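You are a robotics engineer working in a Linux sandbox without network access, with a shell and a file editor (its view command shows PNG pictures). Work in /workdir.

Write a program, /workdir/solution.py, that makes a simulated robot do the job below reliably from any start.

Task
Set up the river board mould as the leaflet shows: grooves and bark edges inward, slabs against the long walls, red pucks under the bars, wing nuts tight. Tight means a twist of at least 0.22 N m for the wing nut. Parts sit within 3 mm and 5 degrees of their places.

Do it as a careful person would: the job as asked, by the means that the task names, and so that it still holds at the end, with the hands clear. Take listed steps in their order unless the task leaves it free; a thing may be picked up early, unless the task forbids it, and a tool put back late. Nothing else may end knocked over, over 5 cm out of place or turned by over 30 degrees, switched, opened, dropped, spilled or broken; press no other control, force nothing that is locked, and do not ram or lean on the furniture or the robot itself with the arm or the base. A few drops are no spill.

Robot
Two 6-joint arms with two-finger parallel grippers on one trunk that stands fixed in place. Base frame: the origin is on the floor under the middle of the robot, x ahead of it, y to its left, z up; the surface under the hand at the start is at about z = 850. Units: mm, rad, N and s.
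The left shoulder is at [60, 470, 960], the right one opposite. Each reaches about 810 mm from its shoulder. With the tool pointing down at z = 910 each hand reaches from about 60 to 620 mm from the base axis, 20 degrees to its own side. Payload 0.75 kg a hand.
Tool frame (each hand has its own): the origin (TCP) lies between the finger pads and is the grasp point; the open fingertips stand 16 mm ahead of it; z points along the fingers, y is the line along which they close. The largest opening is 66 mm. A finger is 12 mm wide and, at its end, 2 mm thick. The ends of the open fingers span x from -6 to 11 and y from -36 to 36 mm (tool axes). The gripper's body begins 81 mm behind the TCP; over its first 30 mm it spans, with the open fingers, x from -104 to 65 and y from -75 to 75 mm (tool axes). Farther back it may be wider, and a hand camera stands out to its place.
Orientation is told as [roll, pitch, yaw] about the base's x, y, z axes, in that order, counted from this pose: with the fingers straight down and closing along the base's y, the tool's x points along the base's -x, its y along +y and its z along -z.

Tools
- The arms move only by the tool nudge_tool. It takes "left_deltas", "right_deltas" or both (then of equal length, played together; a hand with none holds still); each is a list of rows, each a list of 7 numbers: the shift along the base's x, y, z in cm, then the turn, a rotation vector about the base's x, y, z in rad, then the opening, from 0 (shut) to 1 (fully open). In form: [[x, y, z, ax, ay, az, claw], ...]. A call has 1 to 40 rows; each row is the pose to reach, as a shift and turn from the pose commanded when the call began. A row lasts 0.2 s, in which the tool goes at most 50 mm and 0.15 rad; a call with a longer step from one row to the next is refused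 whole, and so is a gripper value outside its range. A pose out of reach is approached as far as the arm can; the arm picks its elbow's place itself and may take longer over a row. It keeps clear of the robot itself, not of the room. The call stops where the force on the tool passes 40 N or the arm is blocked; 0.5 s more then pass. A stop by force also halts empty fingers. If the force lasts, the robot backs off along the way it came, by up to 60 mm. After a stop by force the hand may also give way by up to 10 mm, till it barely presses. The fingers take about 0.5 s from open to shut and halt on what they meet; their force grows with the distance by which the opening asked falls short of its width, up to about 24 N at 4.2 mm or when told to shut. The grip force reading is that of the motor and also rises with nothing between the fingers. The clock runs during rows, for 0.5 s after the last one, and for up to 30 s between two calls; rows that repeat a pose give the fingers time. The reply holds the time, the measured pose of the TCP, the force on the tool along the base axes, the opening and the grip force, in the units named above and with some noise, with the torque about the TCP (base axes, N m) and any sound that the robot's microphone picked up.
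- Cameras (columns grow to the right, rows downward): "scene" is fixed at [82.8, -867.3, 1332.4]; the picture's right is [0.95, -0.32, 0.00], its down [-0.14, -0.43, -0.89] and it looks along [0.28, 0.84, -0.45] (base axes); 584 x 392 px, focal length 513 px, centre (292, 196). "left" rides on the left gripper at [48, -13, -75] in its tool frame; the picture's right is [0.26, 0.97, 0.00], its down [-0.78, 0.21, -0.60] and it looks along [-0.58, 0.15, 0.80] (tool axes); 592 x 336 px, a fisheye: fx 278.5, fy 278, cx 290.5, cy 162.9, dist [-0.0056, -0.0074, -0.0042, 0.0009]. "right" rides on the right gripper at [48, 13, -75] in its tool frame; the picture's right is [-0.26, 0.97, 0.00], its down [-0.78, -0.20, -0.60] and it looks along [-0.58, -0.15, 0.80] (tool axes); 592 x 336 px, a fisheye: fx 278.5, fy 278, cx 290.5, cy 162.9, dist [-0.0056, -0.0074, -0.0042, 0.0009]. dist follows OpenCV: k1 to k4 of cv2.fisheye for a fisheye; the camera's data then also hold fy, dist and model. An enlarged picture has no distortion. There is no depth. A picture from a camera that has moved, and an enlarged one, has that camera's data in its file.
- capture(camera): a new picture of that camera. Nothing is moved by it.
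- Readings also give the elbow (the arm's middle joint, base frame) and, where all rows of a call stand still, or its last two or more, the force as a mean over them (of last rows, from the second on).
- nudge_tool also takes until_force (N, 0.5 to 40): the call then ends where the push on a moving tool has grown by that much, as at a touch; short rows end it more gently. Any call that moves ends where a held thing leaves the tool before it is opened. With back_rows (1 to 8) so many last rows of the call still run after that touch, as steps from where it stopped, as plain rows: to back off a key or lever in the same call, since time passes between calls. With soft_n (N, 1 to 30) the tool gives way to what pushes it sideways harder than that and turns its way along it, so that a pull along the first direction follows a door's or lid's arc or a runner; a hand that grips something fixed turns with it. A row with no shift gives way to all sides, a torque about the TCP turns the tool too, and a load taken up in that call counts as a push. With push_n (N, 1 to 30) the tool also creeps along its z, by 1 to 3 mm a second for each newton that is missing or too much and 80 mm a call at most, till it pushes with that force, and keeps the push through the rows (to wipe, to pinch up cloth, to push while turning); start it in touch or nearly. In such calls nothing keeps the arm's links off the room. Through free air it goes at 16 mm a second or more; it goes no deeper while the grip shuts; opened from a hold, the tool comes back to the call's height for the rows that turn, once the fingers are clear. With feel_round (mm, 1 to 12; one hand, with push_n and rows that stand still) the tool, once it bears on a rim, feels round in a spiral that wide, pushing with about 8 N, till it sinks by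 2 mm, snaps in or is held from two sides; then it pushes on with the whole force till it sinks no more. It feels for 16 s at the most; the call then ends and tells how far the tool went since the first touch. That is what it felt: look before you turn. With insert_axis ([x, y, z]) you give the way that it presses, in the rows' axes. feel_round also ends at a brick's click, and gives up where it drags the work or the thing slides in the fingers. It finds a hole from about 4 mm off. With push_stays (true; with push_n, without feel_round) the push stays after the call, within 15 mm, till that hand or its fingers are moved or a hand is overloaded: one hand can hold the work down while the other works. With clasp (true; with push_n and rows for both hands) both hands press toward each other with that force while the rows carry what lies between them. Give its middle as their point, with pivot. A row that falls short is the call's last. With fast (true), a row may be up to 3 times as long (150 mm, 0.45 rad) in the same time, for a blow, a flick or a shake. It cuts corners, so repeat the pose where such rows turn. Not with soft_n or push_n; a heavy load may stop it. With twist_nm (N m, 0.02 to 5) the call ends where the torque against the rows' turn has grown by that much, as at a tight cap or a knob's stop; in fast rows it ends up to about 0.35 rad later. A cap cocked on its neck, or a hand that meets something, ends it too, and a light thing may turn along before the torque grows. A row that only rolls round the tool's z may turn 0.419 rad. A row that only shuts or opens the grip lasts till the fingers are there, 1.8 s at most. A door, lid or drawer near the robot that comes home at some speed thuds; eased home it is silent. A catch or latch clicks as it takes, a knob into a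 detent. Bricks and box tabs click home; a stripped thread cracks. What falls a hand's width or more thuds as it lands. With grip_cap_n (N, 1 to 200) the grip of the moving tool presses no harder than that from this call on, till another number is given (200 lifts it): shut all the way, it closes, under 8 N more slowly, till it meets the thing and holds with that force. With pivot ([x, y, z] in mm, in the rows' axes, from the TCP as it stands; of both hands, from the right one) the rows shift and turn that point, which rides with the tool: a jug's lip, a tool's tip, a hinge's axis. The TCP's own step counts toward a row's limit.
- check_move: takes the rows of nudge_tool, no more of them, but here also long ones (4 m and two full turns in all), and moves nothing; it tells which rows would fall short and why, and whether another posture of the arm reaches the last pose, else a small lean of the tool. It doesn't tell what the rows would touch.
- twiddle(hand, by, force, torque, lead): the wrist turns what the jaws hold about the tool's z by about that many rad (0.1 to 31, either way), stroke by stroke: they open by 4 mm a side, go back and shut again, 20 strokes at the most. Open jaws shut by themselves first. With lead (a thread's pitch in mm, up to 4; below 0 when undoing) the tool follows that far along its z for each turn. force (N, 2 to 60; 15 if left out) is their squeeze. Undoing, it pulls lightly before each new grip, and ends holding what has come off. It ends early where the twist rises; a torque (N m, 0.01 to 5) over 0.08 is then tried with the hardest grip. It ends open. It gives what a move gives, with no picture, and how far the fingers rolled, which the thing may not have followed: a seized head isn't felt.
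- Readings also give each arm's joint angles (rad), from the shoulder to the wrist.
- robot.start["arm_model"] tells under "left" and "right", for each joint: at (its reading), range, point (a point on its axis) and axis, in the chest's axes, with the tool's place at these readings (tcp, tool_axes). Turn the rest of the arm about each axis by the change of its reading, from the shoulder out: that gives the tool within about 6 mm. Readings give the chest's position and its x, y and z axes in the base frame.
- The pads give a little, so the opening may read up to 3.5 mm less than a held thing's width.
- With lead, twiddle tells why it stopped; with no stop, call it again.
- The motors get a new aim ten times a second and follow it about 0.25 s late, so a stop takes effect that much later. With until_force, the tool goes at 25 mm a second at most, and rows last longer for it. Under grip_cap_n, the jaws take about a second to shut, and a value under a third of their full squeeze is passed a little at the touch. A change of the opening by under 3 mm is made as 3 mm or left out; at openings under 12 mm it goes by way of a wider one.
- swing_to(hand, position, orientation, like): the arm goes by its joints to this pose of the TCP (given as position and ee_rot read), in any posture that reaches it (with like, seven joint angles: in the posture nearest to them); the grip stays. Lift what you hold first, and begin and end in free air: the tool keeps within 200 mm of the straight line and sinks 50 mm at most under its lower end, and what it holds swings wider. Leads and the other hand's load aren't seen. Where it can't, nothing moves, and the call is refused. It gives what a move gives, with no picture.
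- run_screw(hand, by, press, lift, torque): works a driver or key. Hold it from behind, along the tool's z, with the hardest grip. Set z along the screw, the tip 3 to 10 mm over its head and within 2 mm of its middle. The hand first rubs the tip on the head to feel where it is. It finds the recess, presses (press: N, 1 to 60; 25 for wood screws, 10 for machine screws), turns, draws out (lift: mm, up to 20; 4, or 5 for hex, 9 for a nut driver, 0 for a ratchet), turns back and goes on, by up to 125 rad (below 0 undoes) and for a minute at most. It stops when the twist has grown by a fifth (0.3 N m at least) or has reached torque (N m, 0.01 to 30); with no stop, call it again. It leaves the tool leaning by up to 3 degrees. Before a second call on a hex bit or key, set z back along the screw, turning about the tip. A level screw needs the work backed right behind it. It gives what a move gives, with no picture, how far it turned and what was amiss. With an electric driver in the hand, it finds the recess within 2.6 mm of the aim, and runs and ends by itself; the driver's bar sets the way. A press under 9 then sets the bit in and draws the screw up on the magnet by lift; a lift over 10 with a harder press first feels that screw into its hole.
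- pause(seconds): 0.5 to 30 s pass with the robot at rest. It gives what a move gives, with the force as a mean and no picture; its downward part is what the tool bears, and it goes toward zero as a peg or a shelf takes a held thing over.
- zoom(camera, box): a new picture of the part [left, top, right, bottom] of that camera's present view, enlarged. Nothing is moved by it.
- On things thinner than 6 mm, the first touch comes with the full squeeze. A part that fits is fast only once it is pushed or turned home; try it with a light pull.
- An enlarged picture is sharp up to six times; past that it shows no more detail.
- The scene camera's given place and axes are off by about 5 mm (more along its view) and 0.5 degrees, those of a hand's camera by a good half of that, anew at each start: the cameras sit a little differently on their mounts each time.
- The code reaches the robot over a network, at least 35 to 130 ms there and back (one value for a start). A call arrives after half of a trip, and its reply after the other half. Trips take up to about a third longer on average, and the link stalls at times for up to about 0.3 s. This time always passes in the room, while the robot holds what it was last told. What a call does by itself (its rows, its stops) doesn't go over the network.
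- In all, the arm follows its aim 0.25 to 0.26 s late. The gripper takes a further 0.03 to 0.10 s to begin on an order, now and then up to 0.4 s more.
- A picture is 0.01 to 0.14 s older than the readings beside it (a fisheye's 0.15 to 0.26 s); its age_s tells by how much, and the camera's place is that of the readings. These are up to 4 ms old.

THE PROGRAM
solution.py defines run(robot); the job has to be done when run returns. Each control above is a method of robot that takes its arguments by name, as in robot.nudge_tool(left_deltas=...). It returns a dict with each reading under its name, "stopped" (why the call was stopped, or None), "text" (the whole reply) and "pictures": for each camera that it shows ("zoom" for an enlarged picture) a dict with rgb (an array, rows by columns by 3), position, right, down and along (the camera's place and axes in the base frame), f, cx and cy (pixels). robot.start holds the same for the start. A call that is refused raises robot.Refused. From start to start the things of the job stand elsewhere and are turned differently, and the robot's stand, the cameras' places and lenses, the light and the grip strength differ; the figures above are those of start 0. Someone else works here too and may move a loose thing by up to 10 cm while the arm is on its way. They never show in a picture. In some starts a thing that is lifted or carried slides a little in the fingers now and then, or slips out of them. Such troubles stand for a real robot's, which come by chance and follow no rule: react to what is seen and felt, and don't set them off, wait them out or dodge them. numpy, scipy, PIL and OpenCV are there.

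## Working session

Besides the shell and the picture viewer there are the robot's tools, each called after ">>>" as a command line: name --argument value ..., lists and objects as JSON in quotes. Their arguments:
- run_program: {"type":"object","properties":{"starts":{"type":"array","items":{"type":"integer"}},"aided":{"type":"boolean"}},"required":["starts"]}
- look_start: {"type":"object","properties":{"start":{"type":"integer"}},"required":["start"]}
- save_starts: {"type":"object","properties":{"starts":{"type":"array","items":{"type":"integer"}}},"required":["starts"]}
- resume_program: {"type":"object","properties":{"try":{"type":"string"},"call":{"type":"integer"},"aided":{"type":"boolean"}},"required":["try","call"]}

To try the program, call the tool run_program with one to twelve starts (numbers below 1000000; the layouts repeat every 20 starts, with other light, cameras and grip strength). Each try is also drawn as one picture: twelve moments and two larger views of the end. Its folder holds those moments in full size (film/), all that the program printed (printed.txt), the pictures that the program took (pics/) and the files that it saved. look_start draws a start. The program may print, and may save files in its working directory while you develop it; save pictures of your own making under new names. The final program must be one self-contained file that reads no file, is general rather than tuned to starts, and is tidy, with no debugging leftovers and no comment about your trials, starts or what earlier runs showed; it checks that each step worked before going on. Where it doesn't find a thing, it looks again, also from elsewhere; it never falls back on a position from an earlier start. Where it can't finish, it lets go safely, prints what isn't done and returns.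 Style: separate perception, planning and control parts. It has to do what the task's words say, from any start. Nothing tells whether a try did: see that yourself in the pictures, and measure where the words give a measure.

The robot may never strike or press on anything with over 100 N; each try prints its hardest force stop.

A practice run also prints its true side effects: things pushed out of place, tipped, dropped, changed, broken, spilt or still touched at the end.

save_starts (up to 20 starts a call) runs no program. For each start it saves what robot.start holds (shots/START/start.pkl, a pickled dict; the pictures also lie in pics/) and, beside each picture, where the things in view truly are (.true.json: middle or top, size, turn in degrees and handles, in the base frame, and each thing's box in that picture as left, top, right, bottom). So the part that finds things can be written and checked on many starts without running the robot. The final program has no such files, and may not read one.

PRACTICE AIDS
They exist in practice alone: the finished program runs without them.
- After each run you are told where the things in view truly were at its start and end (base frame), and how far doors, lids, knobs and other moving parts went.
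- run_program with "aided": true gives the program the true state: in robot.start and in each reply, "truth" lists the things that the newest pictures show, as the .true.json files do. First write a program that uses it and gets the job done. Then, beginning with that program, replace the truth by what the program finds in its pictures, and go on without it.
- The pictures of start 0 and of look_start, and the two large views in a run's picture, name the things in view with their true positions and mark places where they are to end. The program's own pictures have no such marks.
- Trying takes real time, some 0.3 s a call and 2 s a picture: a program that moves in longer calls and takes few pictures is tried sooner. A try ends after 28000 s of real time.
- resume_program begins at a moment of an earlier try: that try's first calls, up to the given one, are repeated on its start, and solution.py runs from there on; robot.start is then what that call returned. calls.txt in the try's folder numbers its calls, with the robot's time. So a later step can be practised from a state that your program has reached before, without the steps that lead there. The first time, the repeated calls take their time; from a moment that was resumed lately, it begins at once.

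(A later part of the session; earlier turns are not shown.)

```bash
cd /workdir; cat src/d_vision.py; cat src/g_search.py
```

```text
from c_parts import *
# ======================================================================================
# Perception 1: fitting shapes to the edges in pictures
# ======================================================================================


GAMMA = 2.0


class Frame:
    """Something with a pose that a fit may change: a camera or a body."""

    def __init__(self, T):
        self.T = np.array(T, float)


class Body(Frame):
    def __init__(self, name, shape, T, margin=-0.3):
        super().__init__(T)
        self.name, self.shape, self.margin = name, shape, margin

    @property
    def at(self):
        return self.T[:3, 3]


class View:
    """An undistorted picture. Its screens are the robot's own bodies that may stand in the way."""

    def __init__(self, picture, camera, screens=()):
        self.camera, self.screens = camera, list(screens)
        self.image = cv2.GaussianBlur(picture['rgb'].astype(np.float32), (0, 0), 0.7)
        self.focal, self.centre = picture['f'], np.array([picture['cx'], picture['cy']]) - 0.5
        self.size = np.array(self.image.shape[1::-1])

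    @property
    def eye(self):
        return self.camera.T[:3, 3]

    def project(self, points):
        """Pixels and depths of points in the base frame."""
        local = (points - self.eye) @ self.camera.T[:3, :3]
        return local[..., :2] / np.maximum(local[..., 2:], 1e-3) * self.focal + self.centre, local[..., 2]

    def rays(self, pixels):
        flat = (np.asarray(pixels, float) - self.centre) / self.focal
        return np.concatenate([flat, np.ones_like(flat[..., :1])], -1) @ self.camera.T[:3, :3].T

    def on_level(self, pixels, z):
        rays = self.rays(pixels)
        return self.eye + rays * (z - self.eye[2]) / np.minimum(rays[..., 2:], -1e-3)

    def shows(self, points, border=3):
        pixels, depth = self.project(points)
        return (depth > 15) & ((pixels > border) & (pixels < self.size - 1 - border)).all(-1)

    def hidden(self, points, bodies=()):
        hidden = np.zeros(len(points), bool)
        for body in [*bodies, *self.screens]:
            back = inv(body.T)
            eye, local = apply(back, self.eye), apply(back, points)
            for solid in body.shape.solids:
                hidden |= solid.hides(eye, local, body.margin)
        return hidden

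    def colours(self, pixels):
        pixels = np.asarray(pixels, np.float32)
        return cv2.remap(self.image, pixels[..., 0], pixels[..., 1], cv2.INTER_LINEAR,
                         borderMode=cv2.BORDER_REPLICATE)


def ramp(value, low, high, least=0.0):
    return np.clip((value - low) / (high - low), least, 1)


def warmth(rgb):
    """About 0 for grey and white things and 0.2 or more for the wooden board."""
    return (rgb[..., 0] - rgb[..., 2]) / (rgb[..., 0] + rgb[..., 2] + 20)


def redness(rgb):
    return (rgb[..., 0] - rgb[..., 1]) / (rgb[..., 0] + rgb[..., 1] + 20)


def plausibility(looks, outline, inside, outside):
    """How well the colours on the two sides of each candidate edge suit the material."""
    rise = functools.partial(ramp, least=0.15)
    contrast = np.log((inside.mean(-1) + 8) / (outside.mean(-1) + 8))
    grey = rise(-warmth(inside), -0.22, -0.12)
    rules = {DARK: np.where(outline, rise(-contrast, -0.1, 0.3), 0.15) * grey,
             WHITE: grey * rise(inside.mean(-1), 35, 70),
             METAL: np.maximum(grey, 0.5),
             RED: rise(redness(inside), 0.15, 0.3) * np.where(outline, rise(-redness(outside), -0.4, -0.2), 0.4),
             HOLE: grey * rise(contrast, -0.3, 0.1)}
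    result = np.ones(inside.shape[:-1])
    for look, value in rules.items():
        result = np.where(looks == look, value, result)
    return result


class Edges:
    """The visible edge samples of some bodies in one view, and the picture's edges near them."""

    CANDIDATES = 5

    def __init__(self, view, bodies, others=(), gap=5.0):
        self.view, self.bodies = view, list(bodies)
        rows = [self._facing(view, body, index, gap) for index, body in enumerate(self.bodies)]
        rows = np.vstack([np.zeros((0, 13)), *rows])
        world = self._world(rows[:, 0].astype(int), rows[:, 1:4])
        rows = rows[~view.hidden(world, {*self.bodies, *others})] if len(rows) else rows
        self.owner, self.local = rows[:, 0].astype(int), rows[:, 1:4]
        self.pixels, self.normals = rows[:, 4:6], rows[:, 6:8]
        self.looks, self.outline, self.tangents = rows[:, 8], rows[:, 9] > 0.5, rows[:, 10:]

    @staticmethod
    def _facing(view, body, index, gap):
        seen = body.shape.seen_from(apply(inv(body.T), view.eye), body.T[2, :3])
        seen = seen[view.shows(apply(body.T, seen[:, :3]))]
        pixels, ahead, out = (view.project(apply(body.T, seen[:, :3] + 0.1 * step))[0]
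                              for step in (0, seen[:, 3:6], seen[:, 6:9]))
        normals = unit((ahead - pixels)[:, ::-1] * [1, -1])
        normals *= np.where((normals * (out - pixels)).sum(1) < 0, -1, 1)[:, None]
        cells = np.c_[np.round(pixels / gap), np.round(normals * 1.3)]
        keep = np.sort(np.unique(cells, axis=0, return_index=True)[1])
        return np.c_[np.full(len(seen), index), seen[:, :3], pixels, normals, seen[:, 9:], seen[:, 3:6]][keep]

    def _world(self, owner, local):
        poses = np.array([body.T for body in self.bodies]).reshape(-1, 4, 4)[owner]
        return np.einsum('nij,nj->ni', poses[:, :3, :3], local) + poses[:, :3, 3]

    def __len__(self):
        return len(self.owner)

    @property
    def points(self):
        return self._world(self.owner, self.local)

    def search(self, reach):
        """Find the candidate edges within reach pixels along each sample's normal."""
        offsets = np.arange(-int(reach) - 3, int(reach) + 4)
        along = self.normals[:, ::-1] * [1, -1]
        lines = self.pixels[:, None] + offsets[:, None] * self.normals[:, None]
        strips = np.array([self.view.colours(lines + side * along[:, None]) for side in (-2, 0, 2)])
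        colours = strips.mean(0)
        light = colours ** GAMMA
        across = np.linalg.norm(light[:, 2:] - light[:, :-2], axis=-1)
        low, mid, high = across[:, 1:-3], across[:, 2:-2], across[:, 3:-1]
        step = np.linalg.norm(np.sqrt(colours[:, 4:-2] + 10) - np.sqrt(colours[:, 2:-4] + 10), axis=-1) ** 2
        slant = np.linalg.norm(np.sqrt(strips[2] + 10) - np.sqrt(strips[0] + 10), axis=-1)[:, 3:-3] ** 2
        strength = step / (step + 0.25) * step / (step + slant + 1e-6) * ((mid >= low) & (mid > high))
        strength *= plausibility(self.looks[:, None], self.outline[:, None], colours[:, :-6], colours[:, 6:])
        place = offsets[3:-3] + 0.5 * (low - high) / np.minimum(low - 2 * mid + high, -1e-6)
        best = np.argsort(-strength, 1)[:, :self.CANDIDATES]
        self.strength = np.take_along_axis(strength, best, 1)
        self.found = np.where(self.strength > 0, np.take_along_axis(place, best, 1), 0)

    def linearised(self, frames):
        """Each sample's present offset along its normal, and its rates against the frames' steps."""
        view, points = self.view, self.points
        pixels, depth = view.project(points)
        flat = (pixels - view.centre) / view.focal
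        push = np.c_[self.normals, -(self.normals * flat).sum(1)] @ view.camera.T[:3, :3].T
        push *= (view.focal / depth)[:, None]
        rates = np.zeros((len(self), 6 * len(frames)))
        for i, frame in enumerate(frames):
            if frame is view.camera:
                sign = -np.ones(len(self))
            elif frame in self.bodies:
                sign = self.owner == self.bodies.index(frame)
            else:
                continue
            rates[:, 6 * i:6 * i + 6] = np.c_[push, np.cross(points - frame.T[:3, 3], push)] * sign[:, None]
        return ((pixels - self.pixels) * self.normals).sum(1), rates

    def matched(self, offsets, width):
        """The best candidate's distance from each sample, and its weight."""
        misses = self.found - offsets[:, None]
        weights = self.strength / (1 + (misses / width) ** 2) ** 2
        best = weights.argmax(1)[:, None]
        return np.take_along_axis(misses, best, 1)[:, 0], np.take_along_axis(weights, best, 1)[:, 0]


def spread(shift, turn):
    """A covariance of steps, from the standard deviations of shift (mm) and turn (degrees)."""
    return np.diag(np.r_[np.broadcast_to(shift, 3), np.broadcast_to(turn, 3) * DEG] ** 2)


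def lever(origin, new_origin):
    """Takes a step that is told about one origin to the same step told about another."""
    matrix = np.eye(6)
    matrix[:3, 3:] = np.cross(np.eye(3), np.asarray(new_origin) - origin).T
    return matrix


def own_axes(T):
    """Takes a step that is told in the axes of T to the same step in base axes."""
    return block_diag(T[:3, :3], T[:3, :3])


class Fit:
    """Moves the free frames, within their joint covariance, until the bodies' edges lie on the
    edges in the views. The other bodies only hide things."""

    def __init__(self, views, bodies, frames, covariance, others=(), gap=5.0):
        self.views, self.bodies, self.others, self.gap = views, list(bodies), list(others), gap
        self.frames, self.covariance = list(frames), covariance
        self.priors = [frame.T.copy() for frame in self.frames]
        self.information = self.stiffness = np.linalg.inv(covariance)
        self.edges = []

    def _sample(self, reach=None):
        self.edges = [e for e in (Edges(v, self.bodies, self.others, self.gap) for v in self.views) if len(e)]
        for edges in self.edges:
            rates = edges.linearised(self.frames)[1]
            expected = np.sqrt(np.einsum('ij,jk,ik->i', rates, self.covariance, rates))
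            edges.search(reach or np.clip(2.5 * np.percentile(expected, 80), 6, 70))

    def strayed(self):
        return np.concatenate([step_between(T, frame.T) for T, frame in zip(self.priors, self.frames)])

    def _move(self, steps):
        for frame, step in zip(self.frames, steps.reshape(-1, 6)):
            frame.T = stepped(frame.T, step)

    def hunt(self, tries=700):
        """A wide search by annealed random steps, for starts that are many pixels off."""
        self._sample()
        if not self.edges:
            return self
        rates = np.vstack([e.linearised(self.frames)[1] for e in self.edges])
        found, strength = (np.vstack([getattr(e, name) for e in self.edges]) for name in ('found', 'strength'))
        random = np.random.default_rng(0)
        some = random.permutation(len(rates))[:400]
        rates, found, strength = rates[some], found[some], strength[some]
        grid, strayed = np.arange(-80, 81), self.strayed()
        steps = random.multivariate_normal(-strayed, self.covariance, 2 * tries)
        steps[0] = 0
        scatter = np.median(np.std(steps @ rates.T, 0))
        for width in np.geomspace(max(scatter / 3, 1.6), 1.5, 7):
            table = (strength[..., None] / (1 + ((grid - found[..., None]) / width) ** 2)).max(1)
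            table -= table[:, 60:101].mean(1, keepdims=True) * 0.5
            at = np.clip(np.rint(steps @ rates.T).astype(int) + 80, 0, 160)
            cost = np.einsum('ij,jk,ik->i', steps + strayed, self.stiffness, steps + strayed)
            scores = table[np.arange(len(rates)), at].mean(1) - 0.002 * cost
            elite = steps[np.argsort(-scores)[:tries // 16]]
            jitter = np.linalg.inv(self.stiffness * 2 + rates.T @ rates / len(rates) * (3 / width ** 2))
            steps = np.vstack([elite, np.repeat(elite, 15, 0)
                               + random.multivariate_normal(np.zeros(len(jitter)), jitter, 15 * len(elite))])
        self._move(elite[0])
        return self

    def settle(self, widths=(3.0, 1.5, 1.0)):
        """Robust least squares on the nearest edges."""
        for width in widths:
            self._sample(max(4, 2.5 * width))
            for _ in range(5):
                self.information, pull = self.stiffness.copy(), -self.stiffness @ self.strayed()
                for edges in self.edges:
                    offsets, rates = edges.linearised(self.frames)
                    misses, weights = edges.matched(offsets, width)
                    weights = weights / (2 * width) ** 2
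                    self.information += rates.T @ (rates * weights[:, None])
                    pull += rates.T @ (weights * misses)
                self._move(np.linalg.solve(self.information, pull))
        return self

    def uncertainty(self, frame):
        i = 6 * self.frames.index(frame)
        return np.linalg.inv(self.information)[i:i + 6, i:i + 6]

    def support(self, body=None):
        """The share of the visible samples that found their edge, and their number."""
        hits = [e.matched(e.linearised([])[0], 1.5)[1][[body in (None, e.bodies[i]) for i in e.owner]]
                for e in self.edges]
        hits = np.concatenate(hits) if hits else np.zeros(0)
        return (float(np.minimum(hits / 0.5, 1).mean()) if len(hits) else 0.0), len(hits)
from f_scene import *
# ======================================================================================
# Perception 3: finding parts without knowing where they lie
# ======================================================================================


def board_colour(shots):
    """The middling colour of the wood that fills most of the pictures."""
    pixels = np.vstack([shot.image[::6, ::6].reshape(-1, 3) for shot in shots])
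    wooden = (warmth(pixels) > 0.14) & (redness(pixels) < 0.15) & (pixels[:, 0] > 90)
    return np.median(pixels[wooden], 0) if wooden.sum() > 50 else np.array([185.0, 155, 110])


def colour_match(look, rgb, wood):
    """How well colours suit a material, from 0 to 1, in light that gives the board the colour wood."""
    warm, red, bright = warmth(rgb) - warmth(wood), redness(rgb) - redness(wood), rgb.mean(-1) / wood.mean()
    grey = ramp(-warm, 0.06, 0.13)
    return {DARK: grey * ramp(-bright, -0.8, -0.6),
            WHITE: grey * ramp(bright, 0.6, 0.9),
            METAL: grey * ramp(bright, 0.2, 0.35),
            MIRROR: np.maximum(grey, ramp(-bright, -0.75, -0.55) * ramp(-red, -0.1, -0.05)) * ramp(bright, 0.12, 0.25),
            RED: ramp(red, 0.18, 0.3),
            WALNUT: ramp(-bright, -0.8, -0.65) * ramp(red, 0.01, 0.06) * ramp(-red, -0.3, -0.2),
            ASH: ramp(bright, 0.7, 0.9) * (1 - grey)}[look]


class Overhead:
    """Shots redrawn as seen from straight above at one height: their edges and how well their colour suits a look."""

    DIRECTIONS = 12

    def __init__(self, shots, z, region, margin, cell, look, covers=()):
        self.low, self.cell, self.z = region[:, :2].min(0) - margin, cell, z
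        xs, ys = np.meshgrid(*(np.arange(a, b, cell) for a, b in zip(self.low, region.max(0)[:2] + margin)))
        outline = cv2.convexHull(np.rint((region[:, :2] - self.low) / cell).astype(np.int32))
        self.within = cv2.fillConvexPoly(np.zeros(xs.shape, np.float32), outline, 1)
        points = np.dstack([xs, ys, np.full(xs.shape, z)])
        self.seen, sums = np.zeros(xs.shape), np.zeros((*xs.shape, 3))
        for shot in shots:
            seen = shot.shows(points)
            if not seen.any():
                continue
            sparse = points[::3, ::3]
            hidden = shot.hidden(sparse.reshape(-1, 3), covers).reshape(sparse.shape[:2]).astype(np.uint8)
            seen &= cv2.dilate(hidden, np.ones((3, 3))).repeat(3, 0).repeat(3, 1)[:len(xs), :xs.shape[1]] == 0
            rgb = shot.colours(shot.project(points)[0])
            dx, dy = (cv2.Sobel(np.sqrt(rgb + 10), -1, *order, scale=1 / 4) for order in ((1, 0), (0, 1)))
            energy = (dx * dx + dy * dy).sum(-1) + 0.6
            weight = seen * ((shot.eye[2] - z) / np.linalg.norm(points - shot.eye, axis=-1)) ** 6
            sums += weight[..., None] * np.dstack([(dx * dx - dy * dy).sum(-1) / energy, 2 * (dx * dy).sum(-1) / energy,
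                                                   colour_match(look, rgb, board_colour([shot]))])
            self.seen += weight
        means = (sums / (self.seen[..., None] + 0.01)).astype(np.float32)
        unseen = (0.01 / (self.seen + 0.01)).astype(np.float32)
        doubled = 2 * np.pi * np.arange(self.DIRECTIONS) / self.DIRECTIONS
        self.edges = [np.maximum(means[..., 0] * np.cos(a) + means[..., 1] * np.sin(a), 0).astype(np.float32) + 0.25 * unseen
                      for a in doubled]
        self.colour = means[..., 2] + 0.4 * unseen

    def soften(self, tolerance):
        """Let edges count that lie up to tolerance beside their place."""
        size = 2 * round(tolerance / self.cell) + 1
        self.edges = [cv2.blur(cv2.dilate(layer, np.ones((size, size))), (size, size)) for layer in self.edges]
        return self

    def spots(self, most, apart):
        """Places of the right colour with edges in all directions."""
        def blurred(layer):
            return cv2.GaussianBlur(layer.astype(np.float32) * (self.seen > 0.02), (0, 0), 7 / self.cell)

        score = np.min([blurred(layer) for layer in self.edges], 0) * (0.1 + blurred(self.colour)) * self.within
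        found = []
        for _ in range(most):
            y, x = np.unravel_index(score.argmax(), score.shape)
            found.append(np.array([*(self.low + np.array([x, y]) * self.cell), self.z]))
            cv2.circle(score, (int(x), int(y)), round(apart / self.cell), 0, -1)
        return found

    def sweep(self, templates, most, apart):
        """The best places of templates. Each is a pose at x = y = 0, the points and normals of its
        outline, and points inside. Returns scores and poses, with the best first."""
        pad = int(max(np.abs(t[1]).max() for t in templates) / self.cell) + 2
        *edges, colour = (np.pad(layer, pad) for layer in (*self.edges, self.colour))
        rows, columns = self.colour.shape

        def mean(layers, points):
            total = np.zeros((rows, columns), np.float32)
            for layer, (x, y) in zip(layers, np.rint(points / self.cell).astype(int) + pad):
                total += layer[y:y + rows, x:x + columns]
            return total / len(points)

        best, which = np.zeros((rows, columns), np.float32), np.zeros((rows, columns), int)
        for index, (_, outline, normals, inside) in enumerate(templates):
            bins = np.rint(np.arctan2(normals[:, 1], normals[:, 0]) / np.pi * self.DIRECTIONS).astype(int)
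            score = mean([edges[b % self.DIRECTIONS] for b in bins], outline) * mean(itertools.repeat(colour), inside)
            which[score > best] = index
            best = np.maximum(best, score)
        best *= self.within
        found = []
        for _ in range(most):
            y, x = np.unravel_index(best.argmax(), best.shape)
            found.append((float(best[y, x]), shifted(templates[which[y, x]][0], [*(self.low + np.array([x, y]) * self.cell), 0])))
            cv2.circle(best, (int(x), int(y)), round(apart / self.cell), 0, -1)
        return found


def spread_out(points, count):
    """Indices of some points that lie far from each other."""
    chosen, distance = [0], np.linalg.norm(points - points[0], axis=1)
    while len(chosen) < min(count, len(points)):
        chosen.append(int(distance.argmax()))
        distance = np.minimum(distance, np.linalg.norm(points - points[chosen[-1]], axis=1))
    return chosen


def top_templates(shape, rest, yaws):
    """Templates of the top face of a shape that rests at the pose rest."""
    height = np.sort(apply(rest, shape.samples[:, :3])[:, 2])[-len(shape.samples) // 4]
    seen = shape.seen_from(apply(inv(rest), [0, 0, 1e5]))
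    points, normals = apply(rest, seen[:, :3]), seen[:, 6:9] @ rest[:3, :3].T
    top = np.abs(points[:, 2] - height) < 1
    points, normals = points[top], normals[top]
    some = spread_out(np.c_[points[:, :2] / np.ptp(points[:, :2], axis=0) ** 0.5, normals[:, :2]], 56)
    low, high = points.min(0), points.max(0)
    grid = np.array([[x, y, height - 1] for x in np.linspace(low[0], high[0], 12)[1:-1]
                     for y in np.linspace(low[1], high[1], 12)[1:-1]])
    grid = grid[np.min([solid.distance(apply(inv(rest), grid)) for solid in shape.solids], 0) < -0.5]
    grid = grid[spread_out(grid, 20)]
    turns = [pose(R=rot_z(yaw)) for yaw in yaws]
    return height, [(turn @ rest, *(apply(turn, p)[:, :2] for p in (points[some], normals[some], grid))) for turn in turns]


def best_shots(shots, point, count):
    """The shots that see a point from nearest and steepest."""
    seeing = [s for s in shots if s.shows(point, 25) and not s.hidden(point[None])[0]]
    return sorted(seeing, key=lambda s: norm(s.eye - point) ** 3 / s.focal / (s.eye[2] - point[2]) ** 2)[:count]


def evenly_supported(fit, body):
    """The share of a body's edges that the pictures bear out, with a say for the short ones too."""
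    hits, directions = [], []
    for edges in fit.edges:
        mine = edges.owner == edges.bodies.index(body)
        hits.append(np.minimum(edges.matched(edges.linearised([])[0], 1.5)[1][mine] / 0.5, 1))
        directions.append(np.abs(edges.tangents[mine]) @ (np.ptp(body.shape.corners, axis=0) > 100))
    if sum(map(len, hits)) < 12:
        return 0.0
    hits, lengthwise = np.concatenate(hits), np.concatenate(directions) > 0.7
    return float(np.mean([hits[group].mean() for group in (lengthwise, ~lengthwise) if group.any()]))


def tried(kind, T, shots, others, tilt):
    """A guess of a part's pose, settled on the shots that see it best, and how well they bear it out."""
    body = Body(kind.name, kind.shape, T)
    centre = apply(T, kind.shape.centre)
    covariance = lever(centre, body.at) @ spread([2.5, 2.5, 0.7 + min(tilt, 4) / 2], [tilt, tilt, 150 / kind.shape.radius + 1]) \
        @ lever(centre, body.at).T
    fit = Fit(best_shots(shots, centre, 4), [body], [body], covariance, others, 3.5 if kind is NUT else 5.0).hunt(300).settle()
    if tilt < 1:
        body.T = pose([*body.at[:2], T[2, 3]], rot_z(heading(body.T[:3, 0])))
    return evenly_supported(fit, body), body


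def flat_guesses(kind, shots, region, levels, covers, most):
    """Poses in which a part with a flat top may lie on one of the levels, with a rough score."""
    cell = 2.5 if kind.shape.radius > 50 else 1.5
    count = int(kind.period * kind.shape.radius / (1.8 * cell)) + 1
    found = []
    for R, z in itertools.product(kind.rests, levels):
        height, templates = top_templates(kind.shape, kind.resting(R, z), np.arange(count) * kind.period / count)
        found += Overhead(shots, height, region, kind.shape.radius * 0.6, cell, kind.look, covers).soften(cell).sweep(templates, most, 15)
    return sorted(found, key=lambda item: -item[0])[:most + len(levels)]


def sighted_template(shape, rest, eye, z):
    """The template of a shape at the pose rest, as the eye sees it against the level z."""
    def cast(points):
        return (eye + (points - eye) * (z - eye[2]) / (points[:, 2:] - eye[2]))[:, :2]

    local_eye = apply(inv(rest), eye)
    seen = shape.seen_from(local_eye, rest[2, :3])[::2]
    seen = seen[~np.any([solid.hides(local_eye, seen[:, :3], -0.4) for solid in shape.solids], 0)]
    points, ahead, inside = (cast(apply(rest, seen[:, :3] + step)) for step in (0, seen[:, 3:6], -1.5 * unit(seen[:, 6:9])))
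    return rest, points, unit((ahead - points)[:, ::-1] * [1, -1]), inside[::3]


def nut_guesses(kind, shots, region, levels, covers, most):
    """Poses in which a wing nut may stand or lie: grey spots with edges in all directions are tried."""
    found = []
    for z in levels:
        overhead = Overhead(shots, z + 10, region, 20, 1.5, kind.look, covers)
        spots = [spot for spot in overhead.spots(most + 8, 22)
                 if all(solid.distance(apply(inv(body.T), spot)) > 2 for body in covers for solid in body.shape.solids)]
        for spot in spots[:most]:
            for shot in best_shots(shots, spot, 1):
                eye = shot.eye - [*spot[:2], 0]
                near = Overhead([shot], spot[2], circle(24, 8, spot[:2]), 25, 1.0, kind.look).soften(1.0)
                for R in kind.rests:
                    yaws = np.arange(0, np.pi if R is UPRIGHT else 2 * np.pi, 10 * DEG)
                    found += near.sweep([sighted_template(kind.shape, kind.resting(rot_z(yaw) @ R, z), eye, spot[2])
                                         for yaw in yaws], 2, 14)
    found.sort(key=lambda item: -item[0])
    return [(score, T) for i, (score, T) in enumerate(found)
            if all(norm(step_between(T, other)[:3]) > 4 for _, other in found[:i])][:2 * most]


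def seek(kind, shots, region, levels, others, count):
    """Up to count parts of a kind that the shots show within a region, apart from the other bodies."""
    guesses = (nut_guesses if kind is NUT else flat_guesses)(kind, shots, region, levels, others if kind is NUT else [], count + 3)
    results = []
    for score, T in guesses:
        if all(clearance(Body(kind.name, kind.shape, T), other, 0) > -6 for other in others):
            tilt = 4 if kind is END or T[2, 2] < 0.5 else 0.5
            results.append((score, *tried(kind, T, shots, others, tilt)))
    found = []
    for score, support, body in sorted(results, key=lambda result: -result[1] * result[0] ** 0.5):
        ok = len(found) < count and support > 0.5 and all(clearance(body, other, 0) > -3 for other in [*others, *found]) \
            and all(norm((body.at - other.at)[:2]) > 12 for other in [*others, *found] if other.shape is kind.shape)
        trace('   seek', kind.name, '*' if ok else ' ', round(score, 2), round(support, 2), apply(body.T, kind.shape.centre).round(0), round(heading(body.T[:3, 0]) / DEG), round(angle_between(body.T[:3, 2], EZ) / DEG))
        if ok:
            found.append(body)
    return found


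def find_plate(shots):
    """The mould's frame, roughly, with its y pointing away from the robot."""
    rest = pose((0, 0, TABLE_Z + BOARD_THICKNESS + PLATE_HEIGHT))
    height, templates = top_templates(BASE_PLATE.shape, rest, np.arange(-180, 0, 4) * DEG)
    return Overhead(shots, height, rectangle(400, 440) + [420, 0], 170, 5, DARK).soften(8).sweep(templates, 1, 60)[0]


def learn(scene, shot, parts=None, fingers=False, wide=True, least=0.45):
    """Update the scene from a shot, if the fit is borne out. Returns the fit, or None."""
    fit = scene.fit(shot, parts, fingers, wide)
    support, count = fit.support()
    trace('   learn', shot.hand.name, round(support, 2), count, (fit.strayed()[:6] * [1, 1, 1, 57, 57, 57]).round(1))
    if support < least or count < 25:
        return None
    scene.accept(fit)
    return fit


def resting_spread(part):
    """How far off a part that was just found may be: most are known to lie flat on the board."""
    centre = apply(part.T, part.shape.centre)
    loose = part.kind is END or part.T[2, 2] < 0.9999
    covariance = spread([4, 4, 3 if loose else 0.15], [4 if loose else 0.05] * 2 + [200 / part.shape.radius])
    return lever(centre, part.at) @ covariance @ lever(centre, part.at).T
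```

```bash
cd /workdir; cat src/a_geometry.py src/c_parts.py; cat exp.py harness.py | head -120; cat ed.py
```

```text
import functools
import itertools

import cv2
import numpy as np
from scipy.linalg import block_diag
from scipy.spatial import ConvexHull
from scipy.spatial.transform import Rotation
from devlog import trace, snapshot, record, checkpoint

# ======================================================================================
# Geometry: poses are 4 x 4 matrices, lengths are mm, angles are rad
# ======================================================================================

EX, EY, EZ = np.eye(3)
TOOL_DOWN = np.diag([-1.0, 1.0, -1.0])
DEG = np.pi / 180


def norm(v):
    return float(np.linalg.norm(v))


def unit(v):
    v = np.asarray(v, float)
    return v / np.maximum(np.linalg.norm(v, axis=-1, keepdims=True), 1e-12)


def wrap(angle, period=2 * np.pi):
    return (angle + period / 2) % period - period / 2


def rot(vector):
    return Rotation.from_rotvec(np.array(vector, float)).as_matrix()


def rot_z(angle):
    return rot([0.0, 0.0, angle])


def rotvec(R):
    return Rotation.from_matrix(R).as_rotvec()


def rot_between(a, b):
    """The smallest rotation that takes direction a to direction b."""
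    axis = np.cross(a, b)
    return rot(unit(axis) * np.arctan2(norm(axis), np.dot(a, b)))


def angle_between(a, b):
    return float(np.arctan2(norm(np.cross(a, b)), np.dot(a, b)))


def pose(position=(0, 0, 0), R=None):
    R = np.eye(3) if R is None else R
    T = np.zeros((*np.broadcast_shapes(np.shape(position)[:-1], R.shape[:-2]), 4, 4))
    T[..., :3, :3], T[..., :3, 3], T[..., 3, 3] = R, position, 1
    return T


def inv(T):
    return pose(-np.einsum('...ji,...j->...i', T[..., :3, :3], T[..., :3, 3]), np.swapaxes(T[..., :3, :3], -1, -2))


def apply(T, points):
    """One point or rows of points, moved by one pose or by each of many."""
    points = np.asarray(points, float)
    if points.ndim == 1:
        return T[..., :3, :3] @ points + T[..., :3, 3]
    return points @ np.swapaxes(T[..., :3, :3], -1, -2) + T[..., None, :3, 3]


def shifted(T, shift):
    return pose(T[..., :3, 3] + shift, T[..., :3, :3])


def lifted(T, height):
    return shifted(T, np.multiply.outer(height, EZ))


def turned(T, R, pivot):
    return pose((T[..., :3, 3] - pivot) @ R.T + pivot, R @ T[..., :3, :3])


def stepped(T, step):
    """T moved by a step: a shift of its origin and a turn about it, in base axes."""
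    return pose(T[..., :3, 3] + step[..., :3], rot(step[..., 3:]) @ T[..., :3, :3])


def step_between(A, B):
    return np.r_[B[:3, 3] - A[:3, 3], rotvec(B[:3, :3] @ A[:3, :3].T)]


def blend(A, B, share):
    return stepped(A, step_between(A, B) * share)


def heading(direction):
    return float(np.arctan2(direction[1], direction[0]))


def level(angle):
    return np.array([np.cos(angle), np.sin(angle), 0.0])
from b_shapes import *
# ======================================================================================
# The kit. In the mould's frame the origin is the middle of the plate's top, x runs along
# the long walls and y points away from the robot. A part's origin is the middle of its foot.
# ======================================================================================

ANY, DARK, WHITE, METAL, MIRROR, RED, HOLE, WALNUT, ASH = range(9)

TABLE_Z, BOARD_THICKNESS, PLATE_HEIGHT = 850.0, 12.0, 17.0
BOARD = ((-490.0, 490.0), (-110.0, 240.0))
PLATE = (340.0, 210.0, 15.0)
STUD_X, STUD_Y, STUD_TOP, STUD_RADIUS = 80.0, 87.5, 74.0, 3.9
STUDS = [np.array([x, y, STUD_TOP]) for y in (STUD_Y, -STUD_Y) for x in (-STUD_X, STUD_X)]
LONG_WALL = (340.0, 25.0, 40.0)
GROOVE = (139.5, 160.5, 6.5)
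END_WALL = (162.0, 20.0, 40.0)
SLAB_LENGTH, SLAB_HEIGHT, SLAB_BACK = 278.0, 25.0, 23.5
ASH_WIDTHS = [55.6, 56.4, 56.5, 54.5, 50.3, 46.9, 43.9, 43.6, 44.1, 44.5, 43.8, 41.5, 39.1, 38.6, 40.3, 43.2, 46.2, 49.5, 52.3, 52.3, 50.5]
WALNUT_WIDTHS = [39.8, 43.5, 46.9, 50.1, 51.9, 51.6, 50.6, 50.8, 52.0, 53.6, 54.5, 53.2, 49.7, 46.5, 43.1, 40.3, 39.6, 40.7, 41.9, 41.7, 40.5]
BAR = (209.6, 27.6, 16.0)
PUCK_RADIUS, PUCK_HEIGHT, PUCK_Y = 14.9, 14.0, 53.5
WASHER_RADIUS, WASHER_HEIGHT = 11.85, 2.0
HUB_RADIUS, HUB_HEIGHT, WING_THICKNESS = 8.0, 11.7, 3.3
WING = [(7.0, 1.4), (12.5, 2.8), (20.35, 12.1), (20.2, 20.4), (12.5, 20.3), (7.0, 10.5)]


def plate_shape(size=PLATE, top=STUD_TOP, sx=STUD_X, sy=STUD_Y, radius=STUD_RADIUS, face=2.85, inset=0.3):
    shape = Shape(5.0)
    length, width, height = size
    shape.prism(rectangle(length, width), -height, -inset, DARK, uprights=False)
    shape.solids.append(Solid(extruded(rectangle(length, width), -height, -inset)))
    for x, y in itertools.product((-sx, sx), (-sy, sy)):
        shape.shaft((x, y), radius, 10, top - 20, ANY)
        shape.shaft((x, y), radius, top - 18, top - 1.5, METAL)
        shape.rim((x, y, top), face, 1, ANY, count=20)
        shape.cylinder((x, y), radius, 0, top - 1)
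    return shape


def long_wall_shape(size=LONG_WALL, groove=GROOVE, hole=4.45, sx=STUD_X):
    """The grooves are on the +y side."""
    shape = Shape(4.0)
    (x, y), height, (a, b, depth) = (size[0] / 2, size[1] / 2), size[2], groove
    shape.prism([(-x, -y), (x, -y), (x, y), (b, y), (b, y - depth), (a, y - depth), (a, y),
                 (-a, y), (-a, y - depth), (-b, y - depth), (-b, y), (-x, y)], 0, height, WHITE)
    for side in (-1, 1):
        shape.rim((side * sx, 0, height), hole, 1, HOLE, hole=True, count=20)
    for xs, ys in (((-x, x), (-y, y - depth)), ((-a, a), (0, y)), ((b, x), (0, y)), ((-x, -b), (0, y))):
        shape.solids.append(Solid(box_corners(xs, ys, (0, height))))
    return shape


def block_shape(size, look):
    shape = Shape(3.0)
    shape.prism(rectangle(*size[:2]), 0, size[2], look)
    shape.solids.append(Solid(extruded(rectangle(*size[:2]), 0, size[2])))
    return shape


def bar_shape(size=BAR, hole=4.9, sy=STUD_Y):
    shape = block_shape(size, METAL)
    for side in (-1, 1):
        shape.rim((side * sy, 0, size[2]), hole, 1, HOLE, hole=True, count=20)
    return shape


def slab_shape(widths, length=SLAB_LENGTH, height=SLAB_HEIGHT):
    """The sawn edge is at y = -SLAB_BACK and the bark on the +y side."""
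    shape = Shape(3.5, flaw=0.7)
    bark = np.c_[np.linspace(-length / 2, length / 2, len(widths)), np.array(widths) - SLAB_BACK]
    shape.prism(np.vstack([bark[[0, -1]] * [1, 0] - [0, SLAB_BACK], bark[::-1]]), 0, height, ANY)
    for i in range(0, len(bark) - 1, 4):
        piece = bark[i:i + 5]
        shape.solids.append(Solid(extruded(np.vstack([piece, piece[[0, -1]] * [1, 0] - [0, SLAB_BACK]]), 0, height)))
    return shape


def disc_shape(radius, height, look, bore=None):
    shape = Shape(2.0)
    shape.rim((0, 0, height), radius, 1, look, count=40)
    shape.rim((0, 0, 0), radius, -1, look, count=40)
    if bore:
        shape.rim((0, 0, height), bore, 1, HOLE, hole=True, count=20)
    else:
        shape.shaft((0, 0), radius, 0, height, look)
    shape.cylinder((0, 0), radius, 0, height)
    return shape


def nut_shape(radius=HUB_RADIUS, height=HUB_HEIGHT, wing=WING, thickness=WING_THICKNESS, bore=4.9):
    """The wings lie along x."""
    shape = Shape(1.2, shiny=True)
    shape.rim((0, 0, height), radius, 1, METAL, count=32)
    shape.rim((0, 0, height), bore, 1, ANY, hole=True, count=20)
    shape.rim((0, 0, 0), radius, -1, METAL, count=32)
    shape.cylinder((0, 0), radius, 0, height)
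    for turn in (0, np.pi):
        frame = pose(R=rot_z(turn) @ rot(EX * np.pi / 2))
        shape.prism(wing, -thickness / 2, thickness / 2, METAL, frame, skip=(len(wing) - 1,))
        shape.solids.append(Solid(apply(frame, extruded(np.array(wing), -thickness / 2, thickness / 2))))
    return shape


UPRIGHT, ON_SIDE = np.eye(3), rot(EX * np.pi / 2)


class Kind:
    """A sort of part. It is sought with its foot at the given heights over the board, and its
    shape repeats after a turn by period about its z."""

    def __init__(self, name, shape, look, count, mass, period, heights=(0,), rests=(UPRIGHT,)):
        self.name, self.shape, self.look, self.count, self.mass = name, shape, look, count, mass
        self.period, self.heights, self.rests = period, heights, rests

    def resting(self, R, z):
        """The pose in which the part, turned by R, stands on the level z with its middle at x = y = 0."""
        return pose([*-(R @ self.shape.centre)[:2], z - (self.shape.corners @ R[2]).min()], R)


BASE_PLATE = Kind('plate', plate_shape(), DARK, 1, 0, np.pi)
LONG = Kind('long wall', long_wall_shape(), WHITE, 2, 0.32, 2 * np.pi)
END = Kind('end wall', block_shape(END_WALL, WHITE), WHITE, 2, 0.12, np.pi, (0, -BOARD_THICKNESS / 2, -BOARD_THICKNESS),
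           (UPRIGHT, ON_SIDE))
ASH_SLAB = Kind('ash slab', slab_shape(ASH_WIDTHS), ASH, 1, 0.22, 2 * np.pi)
WALNUT_SLAB = Kind('walnut slab', slab_shape(WALNUT_WIDTHS), WALNUT, 1, 0.21, 2 * np.pi)
PUCK = Kind('puck', disc_shape(PUCK_RADIUS, PUCK_HEIGHT, RED), RED, 4, 0.01, 0)
CLAMP = Kind('bar', bar_shape(), METAL, 2, 0.25, np.pi)
WASHER = Kind('washer', disc_shape(WASHER_RADIUS, WASHER_HEIGHT, METAL, 4.4), MIRROR, 4, 0.006, 0, (8, 0))
NUT = Kind('wing nut', nut_shape(), MIRROR, 4, 0.025, np.pi, rests=(UPRIGHT, ON_SIDE))

# The gripper, in the tool's frame. A finger is a wedge that touches with its tip.
TIP = np.array([3.8, 0.0, 16.0])
FULL_OPENING = 66.0
GRIPPER_BODY = [box_corners((-30, 24), (-77, 77), (-108, -80)), box_corners((-42, 18), (-24, 24), (-160, -100)),
                np.vstack([box_corners((-115, -68), (-24, 24), (-135, -102)), box_corners((-60, -30), (-24, 24), (-155, -125))]),
                box_corners((-28, 28), (-38, 38), (-230, -150))]
CAMERA_BODY = box_corners((20, 67), (-28, 28), (-100, -70))


@functools.lru_cache(maxsize=None)
def gripper_shape(opening):
    shape = Shape(1.5)
    for side in (-1, 1):
        def points(rows):
            return np.array([(x, side * (opening / 2 + y), z) for x, y, z in rows])

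        tip = points([(8.8, -0.15, 16), (-1.25, -0.15, 16), (8.8, 1.8, 16), (-1.25, 1.8, 16)])
        root = points([(17.7, 4.3, -29), (-17.35, 4.3, -29), (17.7, 21.55, -29), (-17.35, 21.55, -29)])
        inner, outer = unit([0, -side * 45, -4.45]), unit([0, side * 45, 19.75])
        shape.line(tip[0], tip[1], inner, EZ, DARK)
        shape.line(tip[1], root[1], inner, unit([-45, 0, 16.1]), DARK)
        shape.line(tip[2], root[2], unit([45, 0, 8.9]), outer, DARK)
        knuckle = points([(x, y, z) for x, z in ((17.7, -29), (-17.35, -29), (27, -47), (27, -57), (-30, -55),
                                                 (18, -82), (-26, -82)) for y in (4.3, 27)])
        shape.solids += [Solid(np.vstack([tip, root])), Solid(knuckle)]
    shape.solids += [Solid(corners) for corners in GRIPPER_BODY]
    return shape
from harness import *
from k_survey import *
def grasp(point,closing,approach):
    z=unit(approach); y=unit(np.array(closing)-z*np.dot(closing,z)); R=np.c_[np.cross(y,z),y,z]
    return pose(np.array(point)-R@TIP,R)
def look(a,points,label,least=120,parts=None):
    s=a.shoot(points,least); f=learn(a.scene,s,parts,fingers=True,least=0.3); s.refresh(); snapshot(s,a.scene.parts+s.screens,label); return s
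def state(a,label=''):
    r=a.reply; n=a.hand.name; trace(label,'tip',apply(a.hand.tool,TIP),'w',r[n+'_width'],'ff',r[n+'_finger_force'],'F',r[n+'_force'],'M',r[n+'_moment'],'lead',(a.command-a.hand.angles-a.bias)*1e3)
def pp(p): return f'{p.name} {p.at} yaw {heading(p.T[:3,0])/DEG:.1f} z {p.T[:3,2]/DEG}'
def hover(a,T,h=60,op=None):
    if op: a.claw=op/66
    up=shifted(a.hand.tool,[0,0,max(0,1010-a.hand.tool[2,3])]); path=[a.hand.angles_for(up)] if a.chain.room(a.hand.angles_for(up))>0 else []
    a.glide(path+[a.hand.angles_for(shifted(T,[0,0,h+30])),a.hand.angles_for(shifted(T,[0,0,h]))],hold=2)
def resume(robot,path):
    robot=Bot(robot); sv=load('/workdir/runs/'+path,robot)
    for a in sv.arms:
        a.hand.read(robot.start)
        if path.startswith('022'): a.bias=np.zeros(6); a.resync()
    return robot,sv,sv.scene
def dip(a,mm,label=''):
    tip=apply(a.hand.tool,TIP); r=norm((tip-a.chain.shoulder)[:2]); a.follow([a.aim+[0,mm/r,0,0,0,0]],free=False); state(a,label+f' dip {mm}')
def scene_zoom(robot,pt,label,half=22):
    p=SC[0]; d=np.array(pt)-p['position']; u=p['cx']+p['f']*(d@p['right'])/(d@p['along']); v=p['cy']+p['f']*(d@p['down'])/(d@p['along'])
    im=robot.zoom(camera='scene',box=[u-half,v-half,u+half,v+half])['pictures']['zoom']['rgb'][...,::-1].copy()
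    im=cv2.resize(im,(300,300*im.shape[0]//im.shape[1])); cv2.putText(im,f'{L.calls} {label}',(3,16),0,0.5,(0,255,255),1); cv2.imwrite(f'snap/{L.calls:04d}_sc.jpg',im)
SC=[pickle.load(open('/workdir/shots/0/start.pkl','rb'))['pictures']['scene']]
"""Development harness: logging, call counting, checkpoints."""
import sys,os,time,pickle,copyreg,io,glob
sys.path[:0]=['/workdir','/workdir/src']
import devlog; from devlog import L,trace
import c_parts, numpy as np, cv2
KINDS={k.name:k for k in vars(c_parts).values() if isinstance(k,c_parts.Kind)}
class Bot:
    def __init__(s,robot):
        s.r=robot; s.start=robot.start; s.Refused=robot.Refused; s.last=robot.start
        L.out=open('log.txt','w'); L.t0=time.time(); L.snap=snap; L.rec=rec; L.ck=save; os.makedirs('snap',exist_ok=True)
    def __getattr__(s,name):
        f=getattr(s.r,name)
        def call(**k):
            r=f(**k); L.calls+=1; L.clock=r.get('clock',L.clock); s.last=r
            if name=='zoom': L.pics+=1
            if r.get('stopped'): trace('STOPPED',name,r['stopped'])
            t=r.get('text','')
            for w in ('sound','heard','thud','click','crack'):
                if w in t: trace('SOUND',[l for l in t.split('\n') if w in l][0][:200]); break
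            return r
        return call
class P(pickle.Pickler):
    def persistent_id(s,o):
        if isinstance(o,Bot): return 'bot'
        if isinstance(o,c_parts.Kind) and o.name in KINDS: return 'kind:'+o.name
        for k in KINDS.values():
            if o is k.shape: return 'shape:'+k.name
    def reducer_override(s,o):
        if isinstance(o,np.ndarray) and o.ndim==3 and o.shape[0]>300 and o.dtype==np.float32:
            return (unpack,(cv2.imencode('.png',np.clip(o*256,0,65535).astype(np.uint16))[1].tobytes(),))
        return NotImplemented
def unpack(b): return cv2.imdecode(np.frombuffer(b,np.uint8),-1).astype(np.float32)/256
def save(name,obj):
    with open(f'{name}.ck','wb') as f: P(f).dump((L.calls,obj))
    trace('CK',name,'call',L.calls)
def load(path,bot=None):
    class U(pickle.Unpickler):
        def persistent_load(s,p):
            if p=='bot': return bot
            a,b=p.split(':'); return KINDS[b] if a=='kind' else KINDS[b].shape
    L.calls,obj=U(open(path,'rb')).load(); return obj
def snap(shot,bodies,label='',others=()):
    from viz import draw
    im=draw(shot,list(bodies),list(others),label=f'{L.calls} {label}')
    cv2.imwrite(f'snap/{L.calls:04d}_{label.replace(" ","_")}.jpg',im,[cv2.IMWRITE_JPEG_QUALITY,90])
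def rec(a):
    n=a.hand.name; r=a.reply
    with open('rec.txt','a') as f: print(L.calls,L.clock,int(n=='right'),*np.r_[a.command,a.hand.angles,a.bias,r[n+'_force'],r[n+'_moment'],a.hand.load_torques(a.hand.angles)*a.bearing].round(5),file=f)
def edit(p,*pairs):
    p='/workdir/src/'+p; s=open(p).read()
    for a,b in pairs:
        assert s.count(a)==1,(p,a,s.count(a)); s=s.replace(a,b)
    open(p,'w').write(s)
def between(p,a,b,new):
    p='/workdir/src/'+p; s=open(p).read(); i=s.index(a); j=s.index(b,i) if b else len(s); open(p,'w').write(s[:i]+new+s[j:])
```

```bash
cd /workdir; cat src/e_arm.py; grep -n "def clearance" -A12 src/b_shapes.py; for s in 0 1 3 5; do grep -A6 "shut.*25.0" runs/030_start$s/log.txt | grep "shut\|saw" | cut -c1-140; done
```

```text
from d_vision import *
# ======================================================================================
# Arm kinematics. Joint angles are told in one convention for both arms: waist, shoulder
# and elbow (positive pitches down), forearm roll, wrist pitch, wrist roll.
# ======================================================================================

JOINTS = [0, 1, 3, 4, 5, 6]
JOINT_AXES = [2, 1, 1, 0, 1, 0]
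FLANGE = rot(-EY * np.pi / 2) @ TOOL_DOWN
LEAST_BEND = 0.27


def axis_turns(axis, angles):
    """Rotation matrices about x, y or z (axis 0, 1 or 2) for an array of angles."""
    R = np.zeros((*np.shape(angles), 3, 3))
    i, j = (axis + 1) % 3, (axis + 2) % 3
    R[..., axis, axis] = 1
    R[..., i, i] = R[..., j, j] = np.cos(angles)
    R[..., j, i] = np.sin(angles)
    R[..., i, j] = -R[..., j, i]
    return R


def pose_from_readings(readings, hand):
    return pose(readings[hand + '_position'],
                Rotation.from_euler('xyz', readings[hand + '_ee_rot']).as_matrix() @ TOOL_DOWN)


def pose_from_picture(picture):
    axes = np.c_[picture['right'], picture['down'], picture['along']]
    return pose(picture['position'], Rotation.from_matrix(axes).as_matrix())


class Chain:
    """An arm as its readings tell it: two links and a spherical wrist."""

    def __init__(self, start, hand):
        model, self.hand = start['arm_model'][hand], hand
        chest = pose(start['chest position'], np.array(start['chest axes']).T)
        points = apply(chest, np.array(model['point'])[JOINTS])
        tool = chest @ pose(model['tcp'], Rotation.from_matrix(np.array(model['tool_axes']).T).as_matrix())
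        self.shoulder = points[1]
        self.lengths = [0, norm(points[2] - points[1]), norm(points[4] - points[2]), 0, 0, norm(tool[:3, 3] - points[4])]
        self.home, self.read_home = self.inverse(tool), np.array(model['at'])[JOINTS]
        axes = np.array(model['axis'])[JOINTS] @ chest[:3, :3].T
        self.signs = np.sign((self.frames(self.home)[2] * axes).sum(1))
        self.limits = np.sort(self.converted(np.array(model['range'])[JOINTS].T), 0)
        self.limits[0, 2], self.limits[0, 4] = LEAST_BEND, 0.2

    def converted(self, read):
        return self.home + self.signs * (read - self.read_home)

    def frames(self, angles):
        """The tool's pose, and each joint's point and axis."""
        R, at, points, axes = np.eye(3), np.broadcast_to(self.shoulder, (*angles.shape[:-1], 3)), [], []
        for i, (axis, length) in enumerate(zip(JOINT_AXES, self.lengths)):
            R = R @ axis_turns(axis, angles[..., i])
            points.append(at)
            axes.append(R[..., axis])
            at = at + R[..., 0] * length
        T = np.tile(np.eye(4), (*angles.shape[:-1], 1, 1))
        T[..., :3, :3], T[..., :3, 3] = R @ FLANGE, at
        return T, np.stack(points, -2), np.stack(axes, -2)

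    def forward(self, angles):
        return self.frames(angles)[0]

    def jacobian(self, angles):
        T, points, axes = self.frames(angles)
        return np.c_[np.cross(axes, T[:3, 3] - points), axes].T

    def wrist(self, T):
        """The wrist's place relative to the shoulder."""
        return T[..., :3, 3] - self.lengths[5] * T[..., :3, 2] - self.shoulder

    def inverse(self, T):
        """Joint angles for tool poses. Out of reach the elbow's bend is negative."""
        upper, fore = self.lengths[1:3]
        wrist = self.wrist(T)
        cosine = ((wrist ** 2).sum(-1) - upper ** 2 - fore ** 2) / (2 * upper * fore)
        bend = np.arccos(np.clip(cosine, -1, 1))
        waist = np.arctan2(wrist[..., 1], wrist[..., 0])
        shoulder = -np.arctan2(wrist[..., 2], np.hypot(wrist[..., 0], wrist[..., 1])) \
            - np.arctan2(fore * np.sin(bend), upper + fore * np.cos(bend))
        R = np.swapaxes(axis_turns(2, waist) @ axis_turns(1, shoulder + bend), -1, -2) @ T[..., :3, :3] @ FLANGE.T
        return np.stack([waist, shoulder, np.where(cosine > 1, 1 - cosine, bend),
                         np.arctan2(R[..., 1, 0], -R[..., 2, 0]), np.arccos(np.clip(R[..., 0, 0], -1, 1)),
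                         np.arctan2(R[..., 0, 1], R[..., 0, 2])], -1)

    def room(self, angles):
        """How far the joint nearest to its limit is from it."""
        return np.minimum(angles - self.limits[0], self.limits[1] - angles).min(-1)

    def angles_from(self, readings):
        """The joint angles that agree best with the joint readings and the tool's pose."""
        angles = self.converted(np.array(readings[self.hand + '_joint angles'])[JOINTS])
        weights = np.repeat([1 / 0.1, 1 / 0.001], 3)
        rates = self.jacobian(angles) * weights[:, None]
        misses = step_between(self.forward(angles), pose_from_readings(readings, self.hand)) * weights
        return angles + np.linalg.solve(rates.T @ rates + np.eye(6) / 0.0007 ** 2, rates.T @ misses)
170:def clearance(a, b, enough=20.0):
171-    """The gap between two bodies, or enough if it is wider than that."""
172-    gap = enough
173-    if norm(apply(a.T, a.shape.centre) - apply(b.T, b.shape.centre)) < a.shape.radius + b.shape.radius + enough:
174-        for one, other in ((a, b), (b, a)):
175-            points, corners = apply(inv(other.T) @ one.T, one.shape.cloud), other.shape.corners
176-            points = points[((points > corners.min(0) - gap) & (points < corners.max(0) + gap)).all(1)]
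177-            if len(points):
178-                gap = min(gap, *(solid.distance(points).min() for solid in other.shape.solids))
179-    return gap
[55 130s 142r]    shut 25.5 25.0 skew 15.9
[79 173s 187r]    shut 24.6 25.0 skew 0.1
[81 176s 192r]    saw long wall 0.97 [-0.42 -0.34  1.25  0.11 -0.02  0.09]
[83 184s 202r]    saw long wall 0.96 [ 0.    0.51  0.77 -0.04 -0.12  0.03]
[103 217s 244r]    shut 25.2 25.0 skew 24.0
[125 256s 281r]    shut 25.3 25.0 skew 24.4
[127 257s 285r]    saw long wall 0.69 [ 0.05  0.09  0.58  2.31 -0.21  1.08]
[174 310s 376r]    shut 24.6 25.0 skew 0.2
[176 312s 380r]    saw long wall 0.76 [-0.   -0.11  0.77 -0.12 -0.01 -0.01]
[178 315s 384r]    saw long wall 0.73 [-0.09 -0.41  0.07  0.05  0.01 -0.03]
[256 421s 551r]    shut 24.6 25.0 skew 0.3
[258 423s 556r]    saw long wall 0.71 [-0.05 -0.09  0.71 -0.16 -0.04 -0.12]
[260 426s 560r]    saw long wall 0.78 [ 0.   -0.04  0.13  0.13  0.   -0.05]
[340 536s 708r]    shut 24.6 25.0 skew 0.1
[342 538s 711r]    saw long wall 0.8 [-0.04 -0.55  0.6   0.56  0.08 -0.21]
[344 541s 715r]    saw long wall 0.9 [ 0.05 -0.2   0.03  0.13 -0.03 -0.03]
[422 645s 833r]    shut 24.6 25.0 skew 0.2
[424 648s 836r]    saw long wall 0.85 [ 0.02 -0.1   0.31 -0.16 -0.09 -0.13]
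[426 650s 839r]    saw long wall 0.87 [-0.06  0.17  0.12  0.08  0.01 -0.04]
[506 758s 988r]    shut 24.6 25.0 skew 0.0
[508 760s 992r]    saw long wall 0.9 [-0.08  0.01  0.42 -0.01 -0.02  0.05]
[510 763s 995r]    saw long wall 0.9 [ 0.03  0.09  0.04 -0.07  0.01  0.02]
[590 871s 1148r]    shut 24.6 25.0 skew 0.4
[592 874s 1152r]    saw long wall 0.89 [-0.39 -0.44  0.84  0.08 -0.03 -0.44]
[594 876s 1156r]    saw long wall 0.79 [-0.04 -0.05  0.02 -0.05  0.    0.02]
[668 979s 1287r]    shut 24.6 25.0 skew 0.6
[670 981s 1290r]    saw long wall 0.91 [ 0.1   0.37  1.11  0.96 -0.34 -0.05]
[672 984s 1293r]    saw long wall 0.91 [-0.02  0.04  0.27  0.11  0.02 -0.01]
[753 1094s 1438r]    shut 24.6 25.0 skew 0.2
[755 1096s 1440r]    saw long wall 0.77 [-0.23 -0.07  0.42 -0.09 -0.02 -0.06]
[757 1099s 1444r]    saw long wall 0.74 [ 0.1   0.01  0.06  0.03 -0.02 -0.02]
[46 120s 130r]    shut 26.6 25.0 skew 15.7
[66 157s 166r]    shut 27.4 25.0 skew 24.1
[86 201s 211r]    shut 24.8 25.0 skew 0.2
[88 204s 216r]    saw long wall 0.73 [-0.26 -0.07  0.68 -0.1   0.   -0.11]
[90 208s 222r]    saw long wall 0.71 [ 0.24  0.44  0.8   0.08 -0.06 -0.05]
[109 241s 269r]    shut 26.3 25.0 skew 15.6
[111 243s 274r]    saw long wall 0.7 [ 0.4  -0.28 -0.48 -3.18  0.41 -1.06]
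[113 247s 279r]    saw long wall 0.66 [ 0.14 -0.07 -0.4  -0.26 -0.   -0.04]
[193 352s 460r]    shut 24.8 25.0 skew 0.2
[195 354s 465r]    saw long wall 0.76 [ 0.14 -0.12  0.14 -0.02 -0.03  0.17]
[197 357s 470r]    saw long wall 0.76 [-0.18 -0.03  0.07  0.14  0.05  0.03]
[50 121s 130r]    shut 25.4 25.0 skew 16.1
[52 123s 133r]    saw long wall 0.92 [ 0.17 -0.18  2.37 -0.04  0.5  -1.58]
[79 175s 199r]    shut 26.4 25.0 skew 24.1
[99 212s 243r]    shut 26.0 25.0 skew 24.5
[101 214s 248r]    saw long wall 0.89 [-0.13 -1.08  1.13 -0.06  0.52 -1.51]
[103 219s 253r]    saw long wall 0.89 [-0.27 -0.48 -0.21 -0.02  0.08  0.09]
[184 314s 440r]    shut 24.6 25.0 skew 0.4
[186 317s 444r]    saw long wall 0.87 [-0.58 -0.17  0.3   0.08  0.09 -0.01]
[189 330s 460r]    saw long wall 0.91 [ 0.09 -0.2  -0.24  0.04 -0.03  0.04]
[207 360s 504r]    shut 24.6 25.0 skew 23.8
[209 362s 509r]    saw long wall 0.76 [-1.73 -0.88  3.4  -0.19  0.07 -1.18]
[237 396s 557r]    shut 24.6 25.0 skew 0.5
[239 399s 561r]    saw long wall 0.76 [-0.11 -0.18  0.27 -0.12 -0.05 -0.04]
[241 402s 565r]    saw long wall 0.74 [ 0.31  0.3   0.18  0.14 -0.09 -0.04]
```

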